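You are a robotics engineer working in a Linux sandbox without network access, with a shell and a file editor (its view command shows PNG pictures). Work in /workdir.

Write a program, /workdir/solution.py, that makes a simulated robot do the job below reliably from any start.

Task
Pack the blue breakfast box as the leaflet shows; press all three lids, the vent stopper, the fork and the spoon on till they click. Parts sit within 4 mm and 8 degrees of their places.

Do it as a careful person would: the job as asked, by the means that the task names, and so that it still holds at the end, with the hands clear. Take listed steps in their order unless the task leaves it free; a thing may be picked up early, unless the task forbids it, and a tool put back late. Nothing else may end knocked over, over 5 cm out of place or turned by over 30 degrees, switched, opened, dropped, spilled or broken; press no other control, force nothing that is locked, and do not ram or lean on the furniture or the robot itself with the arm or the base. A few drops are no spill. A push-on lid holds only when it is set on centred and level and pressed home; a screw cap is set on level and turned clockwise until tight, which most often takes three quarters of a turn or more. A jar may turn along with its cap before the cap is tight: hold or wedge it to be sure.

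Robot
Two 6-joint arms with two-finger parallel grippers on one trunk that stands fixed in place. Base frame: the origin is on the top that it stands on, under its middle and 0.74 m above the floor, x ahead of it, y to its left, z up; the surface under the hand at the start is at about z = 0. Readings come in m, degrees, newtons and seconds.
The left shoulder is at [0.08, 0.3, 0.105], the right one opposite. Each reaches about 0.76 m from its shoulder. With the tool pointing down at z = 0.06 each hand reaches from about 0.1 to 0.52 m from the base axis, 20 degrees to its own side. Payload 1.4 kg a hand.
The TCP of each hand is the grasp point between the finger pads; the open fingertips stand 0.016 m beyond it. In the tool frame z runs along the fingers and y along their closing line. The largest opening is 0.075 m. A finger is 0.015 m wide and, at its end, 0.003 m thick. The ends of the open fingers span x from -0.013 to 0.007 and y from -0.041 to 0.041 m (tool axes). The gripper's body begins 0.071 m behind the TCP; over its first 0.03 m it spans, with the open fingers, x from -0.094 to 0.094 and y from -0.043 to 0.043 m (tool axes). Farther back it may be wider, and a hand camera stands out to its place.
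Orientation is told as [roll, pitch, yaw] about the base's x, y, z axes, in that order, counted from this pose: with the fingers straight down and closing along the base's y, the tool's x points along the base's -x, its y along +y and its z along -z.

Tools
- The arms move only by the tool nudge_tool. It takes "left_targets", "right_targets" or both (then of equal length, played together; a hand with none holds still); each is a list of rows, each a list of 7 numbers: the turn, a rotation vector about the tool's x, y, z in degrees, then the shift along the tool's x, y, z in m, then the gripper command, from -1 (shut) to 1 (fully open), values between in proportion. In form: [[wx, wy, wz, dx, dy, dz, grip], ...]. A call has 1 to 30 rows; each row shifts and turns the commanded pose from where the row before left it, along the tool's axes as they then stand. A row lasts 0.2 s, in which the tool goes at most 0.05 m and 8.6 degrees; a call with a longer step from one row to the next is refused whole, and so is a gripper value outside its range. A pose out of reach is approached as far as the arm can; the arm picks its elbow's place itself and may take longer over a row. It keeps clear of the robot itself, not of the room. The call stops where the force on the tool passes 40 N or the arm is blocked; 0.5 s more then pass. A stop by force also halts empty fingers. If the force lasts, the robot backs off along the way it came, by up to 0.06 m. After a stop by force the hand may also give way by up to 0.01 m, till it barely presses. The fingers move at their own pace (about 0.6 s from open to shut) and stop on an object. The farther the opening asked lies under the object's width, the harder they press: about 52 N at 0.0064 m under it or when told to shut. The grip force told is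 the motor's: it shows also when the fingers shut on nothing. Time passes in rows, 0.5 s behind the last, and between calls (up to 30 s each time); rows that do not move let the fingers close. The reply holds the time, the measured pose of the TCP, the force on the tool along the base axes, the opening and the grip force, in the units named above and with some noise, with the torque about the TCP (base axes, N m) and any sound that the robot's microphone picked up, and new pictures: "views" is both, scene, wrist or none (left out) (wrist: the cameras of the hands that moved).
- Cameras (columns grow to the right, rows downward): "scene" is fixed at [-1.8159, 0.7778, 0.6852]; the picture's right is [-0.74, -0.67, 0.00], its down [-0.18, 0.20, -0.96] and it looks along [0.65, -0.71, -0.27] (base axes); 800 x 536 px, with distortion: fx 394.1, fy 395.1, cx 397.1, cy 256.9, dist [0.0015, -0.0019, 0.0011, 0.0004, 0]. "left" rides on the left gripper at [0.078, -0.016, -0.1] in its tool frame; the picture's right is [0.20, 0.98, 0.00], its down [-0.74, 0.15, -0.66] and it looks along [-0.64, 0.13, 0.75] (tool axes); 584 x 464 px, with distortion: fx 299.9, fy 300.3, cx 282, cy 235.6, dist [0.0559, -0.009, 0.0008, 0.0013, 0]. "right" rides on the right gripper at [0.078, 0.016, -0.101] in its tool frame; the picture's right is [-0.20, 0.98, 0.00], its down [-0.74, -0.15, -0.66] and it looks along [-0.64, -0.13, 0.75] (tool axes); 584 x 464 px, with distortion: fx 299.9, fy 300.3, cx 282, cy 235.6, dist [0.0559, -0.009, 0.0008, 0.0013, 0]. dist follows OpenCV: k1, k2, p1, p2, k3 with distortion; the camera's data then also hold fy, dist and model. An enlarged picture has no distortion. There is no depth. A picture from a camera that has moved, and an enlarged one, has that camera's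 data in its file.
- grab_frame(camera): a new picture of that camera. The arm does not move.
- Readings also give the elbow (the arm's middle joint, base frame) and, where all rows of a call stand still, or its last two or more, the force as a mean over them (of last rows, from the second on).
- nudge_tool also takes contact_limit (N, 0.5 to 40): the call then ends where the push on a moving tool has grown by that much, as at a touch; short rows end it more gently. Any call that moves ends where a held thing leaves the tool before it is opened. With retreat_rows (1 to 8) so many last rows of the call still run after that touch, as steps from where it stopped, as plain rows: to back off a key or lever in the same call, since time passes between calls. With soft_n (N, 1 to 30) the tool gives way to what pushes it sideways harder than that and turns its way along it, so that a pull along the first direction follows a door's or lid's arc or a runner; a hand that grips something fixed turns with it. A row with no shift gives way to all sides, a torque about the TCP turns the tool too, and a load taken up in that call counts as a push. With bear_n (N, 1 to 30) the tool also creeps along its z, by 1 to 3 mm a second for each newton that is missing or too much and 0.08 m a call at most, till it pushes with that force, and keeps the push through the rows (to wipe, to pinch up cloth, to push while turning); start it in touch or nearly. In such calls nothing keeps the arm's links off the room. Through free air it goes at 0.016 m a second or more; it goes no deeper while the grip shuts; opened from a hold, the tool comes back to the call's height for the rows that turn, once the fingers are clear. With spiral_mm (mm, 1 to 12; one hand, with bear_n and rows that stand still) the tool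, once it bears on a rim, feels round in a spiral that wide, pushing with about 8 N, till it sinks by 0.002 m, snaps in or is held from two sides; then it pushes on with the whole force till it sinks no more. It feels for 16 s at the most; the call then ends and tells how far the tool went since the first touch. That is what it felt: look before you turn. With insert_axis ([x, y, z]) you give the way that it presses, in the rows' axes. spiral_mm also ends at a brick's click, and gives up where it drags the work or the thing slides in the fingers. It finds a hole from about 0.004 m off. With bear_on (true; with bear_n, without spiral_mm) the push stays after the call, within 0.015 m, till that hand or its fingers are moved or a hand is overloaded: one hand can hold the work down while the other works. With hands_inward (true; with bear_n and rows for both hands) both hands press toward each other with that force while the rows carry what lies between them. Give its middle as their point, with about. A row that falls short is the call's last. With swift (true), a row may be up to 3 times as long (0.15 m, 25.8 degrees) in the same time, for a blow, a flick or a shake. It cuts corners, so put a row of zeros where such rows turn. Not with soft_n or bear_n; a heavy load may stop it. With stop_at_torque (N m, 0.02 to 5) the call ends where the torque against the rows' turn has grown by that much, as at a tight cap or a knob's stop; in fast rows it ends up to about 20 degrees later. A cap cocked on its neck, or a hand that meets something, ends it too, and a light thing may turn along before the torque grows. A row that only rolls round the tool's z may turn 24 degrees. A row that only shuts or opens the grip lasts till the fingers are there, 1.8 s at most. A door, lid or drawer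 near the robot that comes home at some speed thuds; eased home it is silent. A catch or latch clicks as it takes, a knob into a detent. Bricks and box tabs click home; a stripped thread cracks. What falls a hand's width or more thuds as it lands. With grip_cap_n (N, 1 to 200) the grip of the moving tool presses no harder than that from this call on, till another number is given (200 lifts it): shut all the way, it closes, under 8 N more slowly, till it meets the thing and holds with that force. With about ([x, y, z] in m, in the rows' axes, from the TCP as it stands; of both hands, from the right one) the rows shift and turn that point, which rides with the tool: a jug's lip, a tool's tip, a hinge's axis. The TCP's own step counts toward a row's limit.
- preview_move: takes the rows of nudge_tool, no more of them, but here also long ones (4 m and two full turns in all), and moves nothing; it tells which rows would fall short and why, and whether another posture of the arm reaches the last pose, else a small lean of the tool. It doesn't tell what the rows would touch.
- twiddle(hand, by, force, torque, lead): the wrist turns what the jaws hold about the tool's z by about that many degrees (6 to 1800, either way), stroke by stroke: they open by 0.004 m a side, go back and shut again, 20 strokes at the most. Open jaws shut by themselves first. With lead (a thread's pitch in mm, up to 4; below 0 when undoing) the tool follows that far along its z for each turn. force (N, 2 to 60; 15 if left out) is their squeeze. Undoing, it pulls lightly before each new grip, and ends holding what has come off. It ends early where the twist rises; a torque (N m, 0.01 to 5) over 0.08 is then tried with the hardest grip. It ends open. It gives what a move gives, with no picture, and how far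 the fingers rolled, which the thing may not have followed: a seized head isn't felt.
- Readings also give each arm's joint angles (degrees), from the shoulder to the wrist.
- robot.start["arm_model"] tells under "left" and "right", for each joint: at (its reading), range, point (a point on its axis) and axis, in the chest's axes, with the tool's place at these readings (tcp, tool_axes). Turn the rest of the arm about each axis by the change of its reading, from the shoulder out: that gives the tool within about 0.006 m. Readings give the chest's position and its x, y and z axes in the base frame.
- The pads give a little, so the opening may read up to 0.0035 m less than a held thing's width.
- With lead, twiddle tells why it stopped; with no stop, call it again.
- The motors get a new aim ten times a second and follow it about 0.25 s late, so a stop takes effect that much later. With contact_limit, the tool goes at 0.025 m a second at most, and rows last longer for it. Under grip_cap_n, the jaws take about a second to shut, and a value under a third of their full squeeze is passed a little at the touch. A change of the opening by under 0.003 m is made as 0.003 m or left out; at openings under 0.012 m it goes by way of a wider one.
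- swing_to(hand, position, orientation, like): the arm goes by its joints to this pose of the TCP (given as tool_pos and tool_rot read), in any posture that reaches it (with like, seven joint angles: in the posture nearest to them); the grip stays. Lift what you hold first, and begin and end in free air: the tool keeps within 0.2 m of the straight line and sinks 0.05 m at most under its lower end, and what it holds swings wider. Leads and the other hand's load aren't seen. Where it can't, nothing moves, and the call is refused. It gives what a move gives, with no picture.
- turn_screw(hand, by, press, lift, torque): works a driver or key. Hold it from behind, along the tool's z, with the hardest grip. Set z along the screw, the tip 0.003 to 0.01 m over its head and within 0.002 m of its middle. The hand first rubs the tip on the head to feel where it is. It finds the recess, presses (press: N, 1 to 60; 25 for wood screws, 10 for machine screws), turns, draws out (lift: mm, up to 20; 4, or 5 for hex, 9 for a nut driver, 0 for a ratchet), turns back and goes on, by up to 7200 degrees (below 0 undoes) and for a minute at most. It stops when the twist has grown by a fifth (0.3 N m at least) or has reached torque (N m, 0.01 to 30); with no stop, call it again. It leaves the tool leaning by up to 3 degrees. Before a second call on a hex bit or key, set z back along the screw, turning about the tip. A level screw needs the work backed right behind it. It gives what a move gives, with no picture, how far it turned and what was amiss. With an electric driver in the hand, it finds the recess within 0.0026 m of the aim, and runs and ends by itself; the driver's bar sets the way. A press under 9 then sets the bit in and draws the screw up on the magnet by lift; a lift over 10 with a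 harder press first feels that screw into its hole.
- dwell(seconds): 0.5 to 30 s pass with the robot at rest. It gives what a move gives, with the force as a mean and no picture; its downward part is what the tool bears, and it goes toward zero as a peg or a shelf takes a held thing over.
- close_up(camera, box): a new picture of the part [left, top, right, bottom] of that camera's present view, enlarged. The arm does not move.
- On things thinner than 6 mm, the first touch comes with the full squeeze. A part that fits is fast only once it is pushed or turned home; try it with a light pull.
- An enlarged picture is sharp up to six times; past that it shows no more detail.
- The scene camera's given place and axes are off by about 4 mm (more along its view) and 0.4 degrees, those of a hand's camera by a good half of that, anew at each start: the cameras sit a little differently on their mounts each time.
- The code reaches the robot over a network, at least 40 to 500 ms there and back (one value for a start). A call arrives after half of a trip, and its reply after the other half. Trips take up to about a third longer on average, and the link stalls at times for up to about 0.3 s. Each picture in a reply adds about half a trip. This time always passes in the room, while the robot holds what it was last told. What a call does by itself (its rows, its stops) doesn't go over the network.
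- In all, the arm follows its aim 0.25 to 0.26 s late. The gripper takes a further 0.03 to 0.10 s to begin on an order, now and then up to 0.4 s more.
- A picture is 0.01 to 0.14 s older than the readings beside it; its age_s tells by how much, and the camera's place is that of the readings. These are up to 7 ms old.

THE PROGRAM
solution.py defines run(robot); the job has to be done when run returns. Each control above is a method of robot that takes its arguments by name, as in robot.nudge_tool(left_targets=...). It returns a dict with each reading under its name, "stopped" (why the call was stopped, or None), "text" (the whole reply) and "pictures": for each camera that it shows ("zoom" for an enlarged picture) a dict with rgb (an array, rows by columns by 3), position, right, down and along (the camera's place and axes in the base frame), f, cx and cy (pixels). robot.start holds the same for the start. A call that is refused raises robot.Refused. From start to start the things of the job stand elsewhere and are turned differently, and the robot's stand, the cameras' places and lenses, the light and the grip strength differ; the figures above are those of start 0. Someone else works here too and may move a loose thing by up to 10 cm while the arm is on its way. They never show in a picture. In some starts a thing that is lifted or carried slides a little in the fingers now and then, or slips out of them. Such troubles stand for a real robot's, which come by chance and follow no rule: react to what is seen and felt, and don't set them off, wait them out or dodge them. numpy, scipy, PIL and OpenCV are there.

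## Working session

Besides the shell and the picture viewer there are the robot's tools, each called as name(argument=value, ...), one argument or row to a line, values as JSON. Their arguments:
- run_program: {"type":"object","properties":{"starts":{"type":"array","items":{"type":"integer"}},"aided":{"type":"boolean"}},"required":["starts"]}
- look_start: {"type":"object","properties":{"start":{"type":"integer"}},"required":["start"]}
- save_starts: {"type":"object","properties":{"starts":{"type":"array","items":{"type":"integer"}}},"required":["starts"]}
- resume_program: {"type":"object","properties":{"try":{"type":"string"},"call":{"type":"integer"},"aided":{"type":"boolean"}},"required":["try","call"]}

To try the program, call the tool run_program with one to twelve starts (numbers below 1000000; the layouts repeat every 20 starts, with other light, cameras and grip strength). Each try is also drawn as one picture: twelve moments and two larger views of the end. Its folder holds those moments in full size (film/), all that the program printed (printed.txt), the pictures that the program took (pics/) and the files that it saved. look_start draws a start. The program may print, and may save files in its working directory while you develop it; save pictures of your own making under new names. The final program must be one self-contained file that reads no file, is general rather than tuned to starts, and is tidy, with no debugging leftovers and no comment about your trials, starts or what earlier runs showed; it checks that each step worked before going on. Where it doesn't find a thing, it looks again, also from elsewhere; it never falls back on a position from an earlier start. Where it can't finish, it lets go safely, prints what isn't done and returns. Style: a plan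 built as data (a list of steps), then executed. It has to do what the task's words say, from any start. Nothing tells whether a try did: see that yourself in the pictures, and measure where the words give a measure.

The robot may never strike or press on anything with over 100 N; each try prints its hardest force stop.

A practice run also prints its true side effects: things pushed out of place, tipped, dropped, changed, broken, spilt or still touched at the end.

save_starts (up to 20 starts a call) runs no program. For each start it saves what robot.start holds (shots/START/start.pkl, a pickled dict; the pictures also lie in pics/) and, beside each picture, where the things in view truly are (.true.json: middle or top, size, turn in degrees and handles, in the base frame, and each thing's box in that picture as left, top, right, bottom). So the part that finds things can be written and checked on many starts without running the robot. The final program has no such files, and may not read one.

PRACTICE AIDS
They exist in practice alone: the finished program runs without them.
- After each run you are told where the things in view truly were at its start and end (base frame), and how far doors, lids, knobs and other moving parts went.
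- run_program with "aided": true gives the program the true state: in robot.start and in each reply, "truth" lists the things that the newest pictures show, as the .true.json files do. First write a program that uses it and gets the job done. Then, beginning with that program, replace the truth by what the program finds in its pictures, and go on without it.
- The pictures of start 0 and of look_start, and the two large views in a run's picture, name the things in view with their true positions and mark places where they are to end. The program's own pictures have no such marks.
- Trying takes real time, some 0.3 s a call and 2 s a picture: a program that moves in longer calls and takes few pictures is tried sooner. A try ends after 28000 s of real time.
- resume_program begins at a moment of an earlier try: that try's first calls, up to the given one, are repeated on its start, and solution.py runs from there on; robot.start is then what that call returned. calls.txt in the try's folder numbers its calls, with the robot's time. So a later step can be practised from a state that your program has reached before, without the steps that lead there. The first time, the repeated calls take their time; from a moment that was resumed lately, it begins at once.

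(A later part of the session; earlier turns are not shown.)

```bash
cd /workdir; cat src/j_skills.py
```

```text
# -------------------------------------------------------------------- skills

SURVEY = np.radians([(8, 16, 83, 79, -33, 97), (7, -33, 125, 79, -36, 90), (-30, -24, 127, 75, -36, 87),
                     (-86, -48, 129, 73, -40, 91), (-25, -45, 127, 69, 36, -98), (-14, 6, 80, 79, 39, -93),
                     (22, -6, 87, 80, 36, -85), (108, -47, 128, 66, 36, -100)])
QUARTERS = block((0.15, 0.4), (0.05, 0.45), [0.02])
PARK = np.radians([65, -3, 85, 84, 0, 0])
TRIALS = [(0, 0, 15), (0, 8, 8), (0, -8, 8), *product((0, 3, -3), (0, 3, -3), [3])]


def note(*words):
    pass


def corners(shape, T):
    return apply(T, block(*zip(shape.low, shape.high)))


def stray(shape, T, seat):
    """How far a part at T is off its seat: the most that any of its corners is aside, and its height."""
    turned = inverse(seat) @ T
    off = corners(shape, turned) - corners(shape, np.eye(4)) if shape.radius > 0.035 else turned[None, :3, 3]
    return norm(off[:, :2]).max(), off[:, 2].mean()


class Packer:
    """Carries out the steps with both arms."""

    def __init__(self, robot):
        self.arms = [Arm(robot, hand) for hand in MIRROR]
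        self.world = World(THINGS)

    def other(self, arm):
        return self.arms[arm is self.arms[0]]

    def obstacles(self, arm):
        return self.world.shapes(arm.held) + self.other(arm).shapes()

    def travel(self, arm, q, alone=True):
        """Moves an arm to a posture, as a rule after parking the other one."""
        if arm.margin(q) < -10 * DEG:
            raise Setback('a pose is out of reach')
        if alone:
            self.park(self.other(arm))
        if np.abs(q - arm.q).max() > 1 * DEG:
            stopped = arm.follow(arm.route(q, self.obstacles(arm)))
            if stopped:
                arm.rise(HOVER / 2)
                raise Setback(stopped)
        if alone and norm(arm.tool[:3, 3] - arm.model.tool(q)[:3, 3]) > 25 * MM:
            raise Setback('the arm fell short')

    def park(self, arm):
        if np.abs(PARK * MIRROR[arm.hand] - arm.q).max() > 5 * DEG:
            self.travel(arm, PARK * MIRROR[arm.hand], alone=False)

    def survey(self):
        """Looks over the table with each arm, calibrates the arms, and finds the things."""
        sets = []
        for arm in self.arms:
            sets.append([])
            for q in SURVEY * MIRROR[arm.hand]:
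                arm.follow(np.linspace(arm.q, q, int(np.abs(q - arm.q).max() / 0.1) + 2)[1:])
                sets[-1].append(arm.look())
        calibrate(sets)
        self.world.fixtures = [(POLE, self.arms[0].model.foot)] + [
            (FOOT, arm.model.foot @ shift(*arm.model.chain.base[:2])) for arm in self.arms]
        self.world.survey(sum(sets, []))

    def vantages(self, arm, point, slant, distance, avoid=(), demerit=None):
        """Up to three postures, best first, in which the camera sees the point at about this slant and distance."""
        q, cameras = arm.stances
        away = cameras[:, :3, 3] - point
        local = -np.einsum('nji,nj->ni', cameras[:, :3, :3], away)
        aside = norm((local[:, :2] / local[:, 2:].clip(1e-3) - [0, -0.42]) / [0.3, 0.17])
        cost = (aside ** 4 + ((np.arccos(unit(away)[:, 2]) - slant) / (12 * DEG)) ** 2
                + (3 * np.log(norm(away) / distance)) ** 2 + 0.5 * np.abs(q - arm.q).max(1))
        other = self.other(arm).shapes() + list(avoid)
        middles = [apply(T, shape.middle)[0] for shape, T in other]
        cost += 12 * ramp(cdist(cameras[:, :3, 3], middles).min(1), 0.28, 0.15)
        best = np.argsort(cost)[:200 if demerit else 60]
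        room = np.minimum(gaps(arm.skin(q[best], OPEN), self.world.shapes(), 0.05) + 0.03,
                          gaps(arm.skin(q[best], OPEN), other, 0.08, table=False))
        found = []
        for _, i in sorted((cost[i] + 40 * (0.08 - gap) + (demerit(cameras[i, :3, 3]) if demerit else 0), i)
                           for i, gap in zip(best, room) if gap > 0.05):
            if len(found) < 3 and all(norm(away[i] - away[j]) > 0.1 for j in found):
                found.append(i)
        return list(q[found])

    def guess(self, thing, slack=3.0):
        tilted = thing.kind.tilts(thing.pose).min() > 2 * DEG and not thing.parent
        colour = self.world.tint(thing, thing.pose)
        return Guess(thing.kind.shape, colour, thing.pose, doubt(4 if tilted else 0.3, slack, slack, 1))

    def accept(self, thing, guess):
        """Takes a measured pose over if the fit was good; gives its match, or else 0."""
        note('sight', thing.name, twist(shift(*-thing.middle) @ guess.pose @ inverse(thing.pose) @ shift(*thing.middle)), guess)
        good = merit(guess) > 0.3 and (guess.match > 0.55 or guess.shape.radius < 0.1)
        if good and thing.kind.shape.radius > 0.1:
            self.world.move(thing, guess.pose)
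        elif good:
            thing.pose = guess.pose
        return good * guess.match

    def sight(self, thing, views, slacks=(3, 10)):
        """Measures a thing near where it should be, farther out if it fits badly there; gives 0 if it is not there."""
        guesses = []
        for slack in slacks:
            if not guesses or guesses[-1].match < 0.92:
                guesses.append(self.guess(thing, slack))
                fit(views, guesses[-1:], self.world.screens(thing), min(slack + 2, thing.kind.reach) * MM)
        return self.accept(thing, max(guesses, key=lambda guess: merit(guess) + 0.03 * (guess is guesses[0])))

    def examine(self, thing):
        """Looks at a part closely from several sides, to tell how it lies; tells whether it is there."""
        arm = min((arm for arm in self.arms if not arm.held), key=lambda arm: arm.reach_to(thing.middle))
        arm.opening, views, screens = OPEN, [], self.world.screens(thing)

        def demerit(eye):
            hidden = any(shape.hides_at(T, eye, thing.middle, 5 * MM)[0] for shape, T in screens)
            return 10 * hidden + sum(8 * (unit(eye - thing.middle) @ unit(v.eye - thing.middle)) ** 6 for v in views)

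        for _ in range(3):
            for q in self.vantages(arm, thing.middle, 45 * DEG, 0.22, demerit=demerit)[:1]:
                self.travel(arm, q)
                views.append(arm.look(corners(thing.kind.shape, thing.pose)))
        guess = self.world.orient(thing, views)
        if merit(guess) > 0.35:
            thing.pose, thing.doubtful = self.world.way_round(thing, guess.pose, views), False
        return not thing.doubtful

    def find(self, thing):
        """Looks for a thing that is not where it was, from more and more places."""
        note('find', thing.name)
        views, refuted = [], []
        last = np.r_[(0.3, 0) if thing.pose is None else thing.middle[:2], 0.02]
        arms = sorted((arm for arm in self.arms if not arm.held), key=lambda arm: arm.reach_to(last))
        rounds = [(arms[0], last)] + [(arm, None) for arm in arms]
        rounds += [(arm, point * [1, MIRROR[arm.hand][0], 1]) for arm in arms for point in QUARTERS]
        for arm, point in rounds:
            arm.opening = OPEN
            for q in SURVEY * MIRROR[arm.hand] if point is None else self.vantages(arm, point, 20 * DEG, 0.3):
                self.travel(arm, q)
                views.append(arm.look())
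                before, alone = thing.pose, len(self.world.family(thing)) == 1
                while len(views) > 1 and self.world.search([thing], views, refuted):
                    note('found', thing.pose[:3, 3] * 1000, lean_of(thing.pose) / DEG)
                    thing.doubtful = alone and thing.kind.portable
                    if not thing.doubtful or self.examine(thing):
                        thing.lost = False
                        return
                    refuted.append(thing.middle)
                    thing.pose = before
        raise DeadEnd(f'the {thing.name} is not to be seen')

    def tightness(self, arm, T):
        """Asks the robot about a tool pose that is close to its own body."""
        if not arm.cramped(T):
            return 0
        self.park(self.other(arm))
        return arm.tightness(T)

    def plan(self, thing, goals, rise, failed, direct=True):
        """The next carry of a part, unlike those that failed; unless direct, it ends on a free spot."""
        planner = Planner(self.world, self.arms, thing, goals, rise)
        for carry in failed:
            planner.avoid(carry)
        carry = planner.choose(self.tightness, direct)
        note('carry', thing.name, carry and (carry.arm.hand, round(float(carry.cost), 1), 'relay' * carry.relay, *(int(np.arccos(-(T @ carry.hold)[2, 2]) / DEG + 0.5) for T in (carry.start, carry.seat))))
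        return carry

    def pick(self, carry, thing):
        """Closes in on a part, sighting it on the way, and grips it."""
        arm, box = carry.arm, self.world['box']
        marks = [thing.parent.base] if thing.parent else [thing]
        if not thing.parent and self.world.over_box(thing.middle) and not self.world['box lid'].parent:
            marks.insert(0, box)
        aside, tool = carry.start[:3, 3] - thing.pose[:3, 3], carry.start @ carry.hold
        arm.opening, thing.pose = OPEN, shift(*-aside) @ carry.start
        top = max(apply(t.pose, t.kind.shape.corners)[:, 2].max() for t in [thing] + marks)
        clear = top - (tool @ TIPS)[2, 3] + 10 * MM
        self.travel(arm, arm.model.joints(arm.above(tool, max(HOVER * ramp(tool[2, 0], -0.8, -0.4), clear + 15 * MM))))
        for low in (False, True):
            view = arm.look()
            for mark in marks:
                if not self.sight(mark, [view]):
                    arm.rise(HOVER * low)
                    mark.lost = True
                    raise Setback(f'the {mark.name} is not where it was')
            tool = shift(*aside) @ thing.pose @ carry.hold
            way = way_out(thing.pose, tool)
            arm.opening = arm.roomiest(tool, carry.width + 2 * norm(aside), self.world.shapes(thing))
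            if not low:
                arm.plumb(shift(*clear * way) @ tool, 8 * MM, grip_cap_n=thing.kind.squeeze)
        left = arm.lower(tool, clear - 6 * MM, way=way)
        note('down', left * 1000, twist(inverse(tool) @ arm.tool), aside * 1000)
        if left > 4 * MM:
            arm.rise(HOVER)
            raise Setback(f'the fingers did not get round the {thing.name}')
        if not arm.clasp(thing.kind, tool, carry.width):
            arm.grip(max(arm.reading('width') + 5 * MM, carry.width + 2 * PLAY))
            arm.rise(HOVER)
            thing.lost, thing.parent = True, None
            raise Setback(f'the {thing.name} is not in the hand')
        self.world.take(thing)
        arm.held, arm.in_hand, arm.gripped = thing, inverse(carry.hold), carry.width
        arm.in_hand[[0, 2], 3] = (inverse(arm.tool) @ thing.pose)[[0, 2], 3]

    def let_go(self, arm, rise):
        thing, arm.held = arm.held, None
        thing.pose = arm.tool @ arm.in_hand
        arm.grip(arm.roomiest(arm.tool, arm.gripped, self.world.shapes(thing)))
        arm.rise(rise)

    def post_watcher(self, arm, T):
        """Puts the other hand's camera where it sees the held part from a new side, with the tool at T."""
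        watcher, shape = self.other(arm), arm.held.kind.shape
        points = apply(T @ arm.in_hand, shape.points[::1 + len(shape.points) // 60])
        middle, hand = points.mean(0), hand_shapes(T, arm.gripped) + [(BRACKET, T)]
        own = unit((T @ arm.model.mount)[:3, 3] - middle)

        def demerit(eye):
            hidden = np.any([part.hides_at(at, eye, points, 3 * MM * (part is PALM)) for part, at in hand], axis=0)
            return 8 * hidden.mean() + 4 * (unit(eye - middle) @ own).clip(0) ** 4

        slant = (40 if shape is BOX_LID else 55) * DEG
        for q in self.vantages(watcher, middle, slant, 0.38, arm.shapes(arm.model.joints(T)), demerit)[:1]:
            watcher.opening = OPEN
            self.travel(watcher, q, alone=False)
            return watcher

    def watch(self, watcher, mark, *others):
        """The watcher's view, set right by a mark whose pose is known; None if the mark does not show."""
        holder = self.other(watcher)
        view = watcher.look(np.vstack([corners(t.kind.shape, t.pose) for t in (mark, *others)]))
        view.load = [(shape, T) for shape, T in holder.shapes() if shape is not holder.held.kind.shape]
        fits = []
        for x, y, reach in TRIALS:
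            if all(guess.match < 0.85 for guess, _ in fits):
                guess, moved = self.guess(mark, 0.1), copy(view)
                guess.doubt /= 5
                moved.place(view.camera @ shift(x * MM, y * MM))
                fit([moved], [guess], self.world.screens(mark), reach * MM, [moved])
                fits.append((guess, moved))
        guess, moved = max(fits, key=lambda pair: merit(pair[0]))
        note('watcher', mark.name, twist(shift(*-mark.middle) @ moved.camera @ inverse(view.camera) @ shift(*mark.middle)), *[g for g, _ in fits])
        return moved if guess.match > 0.55 and merit(guess) > 0.4 else None

    def peek(self, arm, base, watcher):
        """Draws the held part away for a moment; gives the pose of what it hid, as seen from the watcher."""
        q = arm.q
        self.travel(arm, arm.lifted(q, 0.7), alone=False)
        view = watcher and self.watch(watcher, base)
        base.lost = not view
        if base.lost:
            raise Setback(f'the {base.name} is not where it was')
        self.travel(arm, q, alone=False)
        return inverse(view.camera) @ base.pose

    def measure_held(self, arm, views, others, free):
        """Fits the held part, along with other guesses; unless free, it is taken to sit in the hand as it did."""
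        thing, tool = arm.held, views[0].tool
        screens = [(shape, T) for shape, T in self.world.screens(thing) if all(shape is not g.shape for g in others)]
        shape = sandwich(round(arm.reading('width') / MM + 0.5)) if thing.kind.shape is SANDWICH else thing.kind.shape
        sway = thing.kind.sway * DEG
        firm = np.r_[0.5 * DEG, 0.3 * sway, 0.5 * DEG, 2 * MM, 0.7 * MM, 1.5 * MM]
        held = Guess(shape, self.world.tint(thing, thing.pose), tool @ arm.in_hand, firm if free else firm / 5, tool)
        fit(views, others + [held], screens, (5 if free else 3) * MM, views[1:])
        note('held', thing.name, twist(inverse(tool) @ held.pose @ inverse(arm.in_hand)), held)
        if free and held.match < 0.85:
            unsure = np.r_[0.7 * DEG, sway, 0.7 * DEG, 6 * MM, 0.7 * MM, 6 * MM]
            slides = [Guess(shape, held.colour, tool @ shift(z=z * MM) @ spin(1, angle) @ arm.in_hand, unsure, tool)
                      for z, angle in product((3, 10), (-sway, 0, sway))]
            for slid in slides:
                fit(views, [slid], screens + [(g.shape, g.pose) for g in others], 6 * MM)
            held = max([held] + slides, key=lambda guess: merit(guess) + 0.1 * (guess is held))
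            note('slid?', twist(inverse(tool) @ held.pose @ inverse(arm.in_hand)), held)
        if merit(held) > 0.35:
            thing.pose, arm.in_hand = held.pose, inverse(tool) @ held.pose

    def line_up(self, arm, parent, watcher, hidden, free):
        """Measures the held part and what it goes to, with both cameras; tells whether that is still there.

        hidden is the pose from peek, if the part hides what it goes to.
        """
        thing, base, views = arm.held, parent.base, [arm.look()]
        if hidden is None:
            self.sight(base, views)
            views += filter(None, [watcher and self.watch(watcher, base, thing)])
            fixed = self.guess(base)
            self.measure_held(arm, views, [fixed], free)
            base.lost = not self.accept(base, fixed)
        else:
            self.measure_held(arm, views, [], free)
            views += filter(None, [self.watch(watcher, thing)])
            if len(views) > 1:
                self.measure_held(arm, views, [], False)
                self.world.move(base, views[1].camera @ hidden)
        if free and parent is not base and not base.lost:
            self.sight(parent, views, [1])
            note('onto', ('truth', parent, parent.pose, self.world['box']))
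        note('at', ('truth', thing, thing.pose, self.world['box']))
        return not base.lost

    def put(self, carry, step):
        """Lowers the held part into its seat, presses it home if it clicks, and lets go; tells whether it went in."""
        arm, thing, parent = carry.arm, carry.arm.held, self.world[step.into]
        clear, meet, seat = step.clear * MM, step.meet * MM, inverse(parent.pose) @ carry.seat

        def above(height=0):
            return shift(z=height) @ parent.pose @ seat @ inverse(arm.in_hand)

        def look(free):
            if not self.line_up(arm, parent, watcher, hidden, free):
                arm.rise(clear + 30 * MM - arm.height_over(above()))
                raise Setback(f'the {parent.base.name} is not where it was')

        self.travel(arm, arm.model.joints(above(clear + 15 * MM)))
        watcher = self.post_watcher(arm, above(meet))
        arm.grip(arm.opening)
        arm.snapped = False
        for _ in range(3):
            hidden = self.peek(arm, parent, watcher) if thing.kind.shape is BOX_LID else None
            look(True)
            arm.lower(above(meet + 9 * MM), clear - meet - 6 * MM)
            look(meet > 0)
            arm.lower(above(), meet + 6 * MM, meet + 3 * MM)
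            self.line_up(arm, parent, watcher, hidden, False)
            parent.base.lost = False
            aside, high = stray(thing.kind.shape, thing.pose, parent.pose @ seat)
            note('down', aside * 1000, high * 1000, arm.height_over(above()) * 1000)
            if step.clicks and not arm.snapped and aside < 2.5 * MM and high < meet + 2.5 * MM:
                arm.press()
                note('pressed', arm.snapped, twist(inverse(above()) @ arm.tool))
            if arm.snapped if step.clicks else aside < 4 * MM and high < 3.5 * MM:
                self.let_go(arm, clear + 10 * MM)
                thing.join(parent, step.pose)
                return True
            arm.rise(clear + 15 * MM - high)
        return False

    def set_down(self, carry):
        """Lays the held part on a free spot."""
        arm, thing = carry.arm, carry.arm.held
        self.travel(arm, arm.model.joints(arm.above(carry.seat @ inverse(arm.in_hand), HOVER * 0.75)))
        arm.lower(carry.seat @ inverse(arm.in_hand), 5 * MM)
        self.let_go(arm, HOVER)
        thing.pose, thing.doubtful = carry.seat, lean_of(carry.start) > 30 * DEG

    def inspect(self, thing):
        """Looks down on a part that was put in, until it matches well; gives the seat nearest to it."""
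        base, sightings = thing.base, []
        arm = min(self.arms, key=lambda arm: arm.reach_to(thing.middle) + norm(arm.tool[:3, 3] - thing.middle) / 4)
        self.park(self.other(arm))
        arm.opening = OPEN
        for q in self.vantages(arm, thing.middle, 5 * DEG, 0.23):
            self.travel(arm, q)
            views = [arm.look()]
            if not self.sight(base, views):
                continue
            if base is thing:
                return thing.pose
            seat = min(alike(thing.kind, base.pose @ thing.seat), key=lambda T: norm(rotvec(inverse(T) @ thing.pose)))
            thing.pose = shift(*(thing.pose - seat)[:2, 3]) @ seat
            if match := self.sight(thing, views):
                note('seated', twist(inverse(seat) @ thing.pose), ('truth', thing, thing.pose, self.world['box']))
                sightings.append((match, inverse(base.pose) @ thing.pose, inverse(base.pose) @ seat))
                if match > 0.85:
                    break
        if not sightings:
            thing.lost, thing.parent = True, None
            raise Setback(f'the {thing.name} is not in its place')
        thing.pose, seat = base.pose @ max(sightings, key=lambda sighting: sighting[0])[1:]
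        return seat

    def adjust(self, thing, seat, failed):
        """Takes a part that is a little off its seat and shifts it there; tells whether there was room for that."""
        carry = self.plan(thing, alike(thing.kind, seat), HOVER, failed)
        if not carry:
            return False
        arm, parent = carry.arm, thing.parent
        offset = inverse(thing.pose) @ seat
        offset = shift(*offset[:2, 3]) @ spin(2, yaw_of(offset) * bool(thing.kind.period))
        offset = inverse(carry.start) @ thing.pose @ offset @ inverse(thing.pose) @ carry.start
        self.pick(carry, thing)
        goal = thing.pose @ offset @ inverse(arm.in_hand)
        arm.rise(4 * MM)
        arm.lower(goal, 2.5 * MM)
        self.let_go(arm, HOVER)
        thing.parent = parent
        return True

    def in_place(self, step, failed):
        """Whether a part that was put in is where it belongs; if not, it is shifted there."""
        thing = self.world[step.part]
        seat = self.inspect(thing)
        off = twist(inverse(seat) @ thing.pose)
        aside, askew = norm(off[3:5]), abs(off[2]) * bool(thing.kind.period)
        if aside < step.play * MM and askew < 4 * DEG:
            return True
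        if not step.loose:
            thing.parent = None
        elif not self.adjust(thing, seat, failed):
            if aside < 4 * MM and askew < 8 * DEG:
                return True
            raise DeadEnd(f'there is no room to shift the {thing.name}')
        return False

    def do(self, step):
        """Carries out a step, trying again after setbacks."""
        thing, parent = self.world[step.part], self.world[step.into]
        failed, refused, stuck = [], False, False
        for _ in range(16):
            carry = None
            try:
                for other in self.world.things.values():
                    if other.lost:
                        self.find(other)
                held = any(arm.held for arm in self.arms)
                goals, rise = alike(thing.kind, parent.pose @ step.pose), (step.clear + 15) * MM
                aside, high = min(stray(thing.kind.shape, thing.pose, goal) for goal in goals)
                if step.loose and not step.clicks and not held and aside < 10 * MM and abs(high) < 3 * MM:
                    thing.join(parent, step.pose)
                if thing.parent:
                    if self.in_place(step, failed):
                        return
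                    continue
                if thing.doubtful and not held and not self.examine(thing):
                    thing.lost = True
                    continue
                carry = refused and held and self.plan(thing, goals, rise, failed, direct=False)
                carry = carry or self.plan(thing, goals, rise, failed)
                if not carry and (held or stuck):
                    raise DeadEnd(f'no hand can take the {thing.name} to its place')
                if not carry:
                    thing.lost = stuck = True
                    continue
                if not held:
                    self.pick(carry, thing)
                    if thing.kind.soft:
                        carry.arm.rise(14 * MM, 0.7 * MM)
                    carry.arm.rise(HOVER - 14 * MM * thing.kind.soft)
                if carry.relay:
                    self.set_down(carry)
                    thing.doubtful |= refused
                refused = not carry.relay and not self.put(carry, step)
            except Setback as setback:
                note('setback', setback)
                if carry and not thing.lost and not carry.arm.held:
                    failed.append(carry)
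        raise DeadEnd(f'the {thing.name} does not go into its place')

    def finish(self):
        """Lays down what a hand still holds, and takes the hands away."""
        for arm in sorted(self.arms, key=lambda arm: not arm.held):
            try:
                if arm.held:
                    carry = self.plan(arm.held, arm.held.pose[None], HOVER, [], False)
                    if carry:
                        self.set_down(carry)
                    else:
                        arm.lower(shift(z=-arm.height_over(np.eye(4))) @ arm.tool)
                        self.let_go(arm, HOVER)
                self.park(arm)
            except Setback as setback:
                print(f'The {arm.hand} arm could not be put away: {setback}.')
```

```bash
cd /workdir; ./lg 144_start261 310 360 220; echo; ./lg 144_start506 243 310 200
```

```text
 .310 l n23 [166.1 532.6 219.9] F [3 3 3] w52.5 g0 
 .311 r n13 [318.3 -9.6 146.9] F [4 6 1] w75 g0 
#312/91 sight box [0.3 -0.2 0.1 -2.1 2.2 1.6] m0.99 s462
#312/91 sight green pot lid [0.1 0 0 0.3 0.3 1] m1.00 s302
#312/91 seated [0.1 0 0 0.3 0.1 1] est(57.9 30.8 38.2 0)
#312/91 STEP first sandwich
#312/91 carry first sandwich ('left', 6.8, '', 7, 13)
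 .314 r n24 [167.8 -529.8 220.8] F [1 -3 3] w75 g0 
 .315 l n13 [525.7 320.9 93.1] F [-9 -1 -3] w75 g0 
#316/92 sight first sandwich [0.8 -0.2 0 -1.3 1.7 0.1] m0.82 s257
 .317 l n3 grip=2 [514.7 322 71.3] F [9 2 2] w60 g0 
#318/93 sight first sandwich [0.1 -0.6 -0.2 2.3 -0.5 0.3] m0.76 s251
 .319 l n2 cont=15 [522.9 322.3 65.2] F [6 0 1] w60 g0 
 .320 l n5 cont=15 [519.8 323.5 43.1] F [2 0 0] w60 g0 
#320/93 down -0.153 [0.1 -0.1 -0.2 0 -0.2 0.2] [0 0 0]
 .321 l n1 [520.2 323.7 43.3] F [4 1 1] w42.6 g2 
 .322 l n1 [520.2 323.5 43.2] F [4 0 1] w42.6 g2 
 .323 l n20 [520.4 323.7 58.2] F [-4 0 -2] w36.6 g6 
 .324 l n4 [530.3 324.8 104.3] F [-9 -2 -3] w36.6 g6 
 .326 l n55 [291.9 49.1 120.5] F [-2 2 -2] w36.6 g6 
 .327 r n15 [340.6 -159.5 188 ] F [-5 0 -2] w75 g0 
 .328 l n1 [292 48.9 120.6] F [-1 1 -0] w36.6 g7 
#329/94 sight box [-0.2 0.1 -0.1 -0.9 -4.2 -0.9] m1.00 s256
#330/95 watcher box [-0.2 0.1 0 -0.6 -3.5 -1.3] m0.92 s381
#330/95 held first sandwich [0.6 -1.5 0.5 2.6 -0.2 0.9] m0.53 s335
#330/95 slid? [0.6 -1.5 0.5 2.6 -0.2 0.9] m0.53 s335
#330/95 sight box [-0.1 0.1 0 0.1 -0.2 -0.4] m0.94 s652
#330/95 at est(-42.5 -38.6 98.1 -0.3)
 .331 l n5 cont=15 [301.2 40.9 96.7] F [2 -2 0] w36.6 g6 
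 .332 l n9 cont=15 [300.4 41.2 52.4] F [0 -0 -0] w33.3 g15 
#333/96 sight box [-0.1 -0.1 -0.2 1 0.1 0.1] m0.87 s409
#334/97 watcher box [-0.4 0 -0.2 0.7 -3.5 -1.5] m0.94 s335
#334/97 held first sandwich [0 -0.1 0 0 -0.1 0.2] m0.02 s198
#334/97 sight box [-0.1 0 0 0 0 0.1] m0.90 s742
#334/97 at est(-37.1 -28.2 29.8 0.2)
 .335 l n1 cont=15 [300.4 41.6 49.9] F [-4 3 1] w32.4 g7 
 .336 l n1 cont=15 [299.3 42.1 47.1] F [-4 3 3] w33 g6 
 .337 l n1 cont=15 [300.4 42.6 43.3] F [0 -1 5] w33.6 g6 
#338/98 sight box [-0.1 0 0.1 1.6 0.9 -0.6] m0.85 s376
#339/99 watcher box [-0.2 0 0.1 2.2 -2.3 -1.4] m0.92 s295
#339/99 held first sandwich [0 -0.5 0 0 0.1 0] m0.62 s173
#339/99 sight box [0 0.1 -0.1 -0.1 0 0.1] m0.88 s675
#339/99 at est(-37.3 -29.6 21.2 0)
#339/99 down 2.7 0.707 0.715
 .340 l n1 [303.5 39.9 42.4] F [-1 0 1] w49.5 g0 
 .341 l n6 [303.9 40.3 100.8] F [0 -0 -1] w49.5 g0 
 .342 r n15 [171.6 -531.4 216 ] F [1 -2 2] w75 g0 
 .343 l n7 [280.1 18.6 132.8] F [1 -4 1] w74.4 g0 
#344/100 sight box [0.2 0 0.1 -2 1 -0.2] m1.00 s446
#344/100 sight first sandwich [0 0 0.5 -2.2 -2.1 0] m0.47 s269
#344/100 seated [0 0 0.5 2.6 -4.6 -0.1] est(-34.9 -31.6 20.4 0.5)
 .345 l n7 [256.9 80.2 198.7] F [1 -1 2] w74.4 g0 
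#346/101 sight box [0.2 -0.1 -0.1 0 -1.6 0.1] m1.00 s537
#346/101 sight first sandwich [0 -0.2 2.8 2.6 -1.3 -0.8] m0.43 s279
#346/101 seated [0.2 0 2.8 3.5 -1.9 -0.8] est(-34 -28.9 19.7 2.8)
 .347 l n20 [285.7 31 161.2] F [0 -1 1] w74.4 g0 
#348/102 sight box [-0.2 0.2 0.2 2.2 1.5 -0.1] m0.99 s521
#348/102 sight first sandwich [0 0 0.6 -2.7 1.1 0] m0.97 s165
#348/102 seated [0 0 0.6 2.8 -4.7 0] est(-34.7 -31.7 20.5 0.6)
#348/102 carry first sandwich None
 .349 l n23 [167 530.8 219.8] F [1 3 2] w74.4 g0 

 .243 r n18 [170.6 -532.5 217.2] F [-2 3 -4] w75 g0 
 .244 l n8 [324.5 188.2 137.9] F [3 0 1] w75 g0 
#245/77 sight box [0 0 0 0.2 0.4 0.3] m1.00 s401
#245/77 sight green pot lid [0 0 0 -0.3 0 1.5] m1.00 s301
#245/77 seated [0 0 0 -1.2 0.1 1.5] est(57.9 29.3 38.6 0)
#245/77 STEP first sandwich
#245/77 carry first sandwich ('left', 11.5, 'relay', 9, 16)
 .246 l n12 [457.8 547.8 96.4] F [-5 -2 -3] w75 g0 
#247/78 sight first sandwich [0.1 -0.1 0.1 1.5 -0.3 -0.4] m0.79 s279
 .248 l n4 grip=2 [467.8 552.5 68.2] F [8 6 1] w62.1 g0 
#249/79 sight first sandwich [0.5 0.2 0 0.6 0.5 0.5] m0.84 s261
 .250 l n1 cont=15 [466.4 550.8 63.5] F [4 3 2] w62.1 g0 
 .251 l n6 cont=15 [463.8 548.5 38.1] F [3 2 1] w62.1 g0 
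#251/79 down 1.62 [0.4 -0.1 0.1 0.5 -0.3 -1.7] [0 0 0]
 .252 l n1 [463.5 549.3 37.9] F [0 0 1] w43 g5 
 .253 l n1 [463.5 549.3 37.9] F [0 -0 -0] w42.6 g3 
 .256 l n6 [463.1 548.9 107.9] F [0 0 -2] w0 g9 
#256/79 setback the hand is empty
#256/79 find first sandwich
 .257 l n9 [381.2 590.7 153.6] F [3 5 2] w74.7 g0 
 .259 l n8 [430.1 520.4 195.2] F [1 -1 -2] w74.7 g0 
#260/81 search first sandwich [498.6 572.3 6.1] 7.87 m0.83 s568
#260/81 found [498.6 572.3 6.1] 7.87
 .261 l n4 [466.1 525.9 150.2] F [1 1 0] w74.7 g0 
 .263 l n28 [438.9 592.8 122.3] F [2 1 0] w74.7 g0 
 .265 l n10 [419.3 492.4 113.9] F [4 0 -0] w74.7 g0 
#266/84 orient first sandwich 7.65 m0.81 s748
#266/84 carry first sandwich ('left', 12.1, 'relay', 16, 19)
 .267 l n13 [474.8 576.4 99.6] F [1 -0 2] w74.7 g0 
#268/85 sight first sandwich [-0.1 0.6 -0.2 1.1 0.2 -0.6] m0.79 s281
 .269 l n5 grip=2 [481.6 580 64.6] F [5 2 1] w61.8 g0 
#270/86 sight first sandwich [-0.1 -0.3 -0.1 0.6 -0.1 -0.3] m0.82 s237
 .271 l n1 cont=15 [480.6 578.7 58.2] F [6 2 0] w61.8 g0 
 .272 l n5 cont=15 [475.5 576 36.9] F [4 0 -0] w61.8 g0 
#272/86 down 1.22 [0 0 0.1 0.3 -1.9 -1.5] [0 0 0]
 .273 l n1 [476.5 576.9 38 ] F [-6 -3 0] w42.9 g4 
 .274 l n1 [476.6 576.8 38.1] F [-2 -3 0] w42.2 g2 
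 .275 l n20 [476.4 577 50.2] F [-0 0 -1] w37.9 g4 
 .276 l n4 [475.6 577 98.6] F [-3 -2 -1] w37.9 g4 
 .277 l n24 [315.6 449.1 86.5] F [4 1 -0] w37.9 g5 
 .278 l n8 cont=15 [313.8 451.2 51.4] F [0 0 3] w37.9 g4 
 .279 l n2 cont=15 [314.4 451.2 45.5] F [-1 0 4] w33.9 g13 
 .280 l n1 [313.9 449.8 44.2] F [-2 -0 1] w63.5 g0 
 .281 l n6 [312.3 450.4 102.9] F [-1 -1 -2] w63.5 g0 
#281/86 carry first sandwich ('left', 1.4, '', 0, 0)
 .282 l n4 [324.5 445.6 108.4] F [-4 -1 0] w75 g0 
#283/87 sight first sandwich [0.2 -0.2 -0.2 0.6 1.2 -0.1] m0.44 s278
 .284 l n6 grip=2 [324 447.7 69.5] F [1 -0 1] w54.1 g0 
#285/88 sight first sandwich [-0.1 -0.1 0 0.5 1.1 0] m0.38 s259
 .286 l n2 cont=15 [325.3 448.4 61.7] F [0 -0 -0] w57 g0 
 .287 l n3 cont=15 [324.6 449.1 48 ] F [0 -0 2] w57 g0 
#287/88 down -0.216 [-0.1 -0.1 0.1 0.3 -0.3 0.2] [0 0 0]
 .288 l n1 [324.5 448.8 47.8] F [-0 0 1] w38.4 g2 
 .289 l n1 [324.5 448.8 47.8] F [1 0 -0] w38.4 g1 
 .290 l n20 [326.5 449.6 60.6] F [-2 -2 -1] w35.2 g4 
 .291 l n4 [326.8 449.2 107.2] F [-1 -0 -2] w35.2 g5 
 .293 l n55 [259.5 241.4 105.8] F [0 1 1] w35.2 g4 
 .294 r n19 [311.1 19.2 146.3] F [5 0 0] w75 g0 
 .295 l n1 [259.2 241.7 105.6] F [2 1 -0] w35.2 g4 
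#296/89 sight box [0 0 -0.2 -0.7 0.6 0.2] m1.00 s176
#297/90 watcher box [-0.5 0.3 -0.2 -2.4 -0.7 -3.6] m0.72 s554 m0.72 s554 m0.82 s558 m0.90 s594
#297/90 held first sandwich [-0.1 -0.3 0.2 -0.3 -0.3 3.6] m1.00 s323
#297/90 sight box [0.1 0 0.1 -0.1 -0.4 0.7] m0.91 s827
#297/90 at est(-38.4 -25.7 81.5 0.3)
 .298 l n2 cont=15 [257.7 240.5 98.6] F [2 0 0] w35.2 g4 
 .299 l n9 cont=15 [258.4 241.6 54.2] F [-0 -0 1] w35.2 g4 
#300/91 sight box [0 -0.1 0 0.7 0.1 0.1] m0.86 s348
#301/92 watcher box [-0.4 0.2 0 -1.8 -0.4 -3.4] m0.73 s575 m0.74 s578 m0.75 s609 m0.82 s610 m0.59 s594 m0.81 s610 m0.47 s610 m0.29 s564 m0.51 s581 m0.77 s609 m0.77 s606 m0.75 s609
#301/92 held first sandwich [0 -0.2 0 -0.1 0 0] m0.90 s214
#301/92 sight box [-0.1 0.1 0.1 0.1 -0.1 0.5] m0.67 s957
#301/92 at est(-38.5 -26.7 29.4 -0.5)
 .302 l n1 cont=15 [257.8 241.1 50.3] F [2 -0 0] w35.2 g4 
 .303 l n1 cont=15 [258 239.8 48.1] F [-1 1 0] w35.2 g4 
 .304 l n1 cont=15 [258.3 240.8 46 ] F [1 0 2] w35.2 g4 
#305/93 sight box [-0.1 -0.1 0.1 0.1 -0.2 0] m0.73 s318
#306/94 watcher box [-0.6 0.2 0.1 -1.6 -0.5 -3.2] m0.66 s564 m0.74 s564 m0.73 s566 m0.79 s599 m0.70 s593 m0.78 s599 m0.61 s604 m0.27 s553 m0.63 s570 m0.75 s566 m0.77 s599 m0.73 s566
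#306/94 held first sandwich [0 -0.1 0 -0.1 0 0] m0.88 s187
#306/94 sight box [0 0 0 0 0 0.2] m0.59 s915
#306/94 at est(-37.9 -26.8 21.2 0.1)
#306/94 down 0.52 0.708 0.707
 .307 l n1 [258.5 241 45.9] F [-2 -0 -1] w46.2 g0 
 .308 l n6 [258.4 240.5 104.6] F [-1 0 -3] w46.2 g0 
 .309 r n19 [170.5 -534.1 219.3] F [0 2 -4] w75 g0 
 .310 l n4 [262.4 277.9 164.7] F [0 -0 -2] w75 g0 
```

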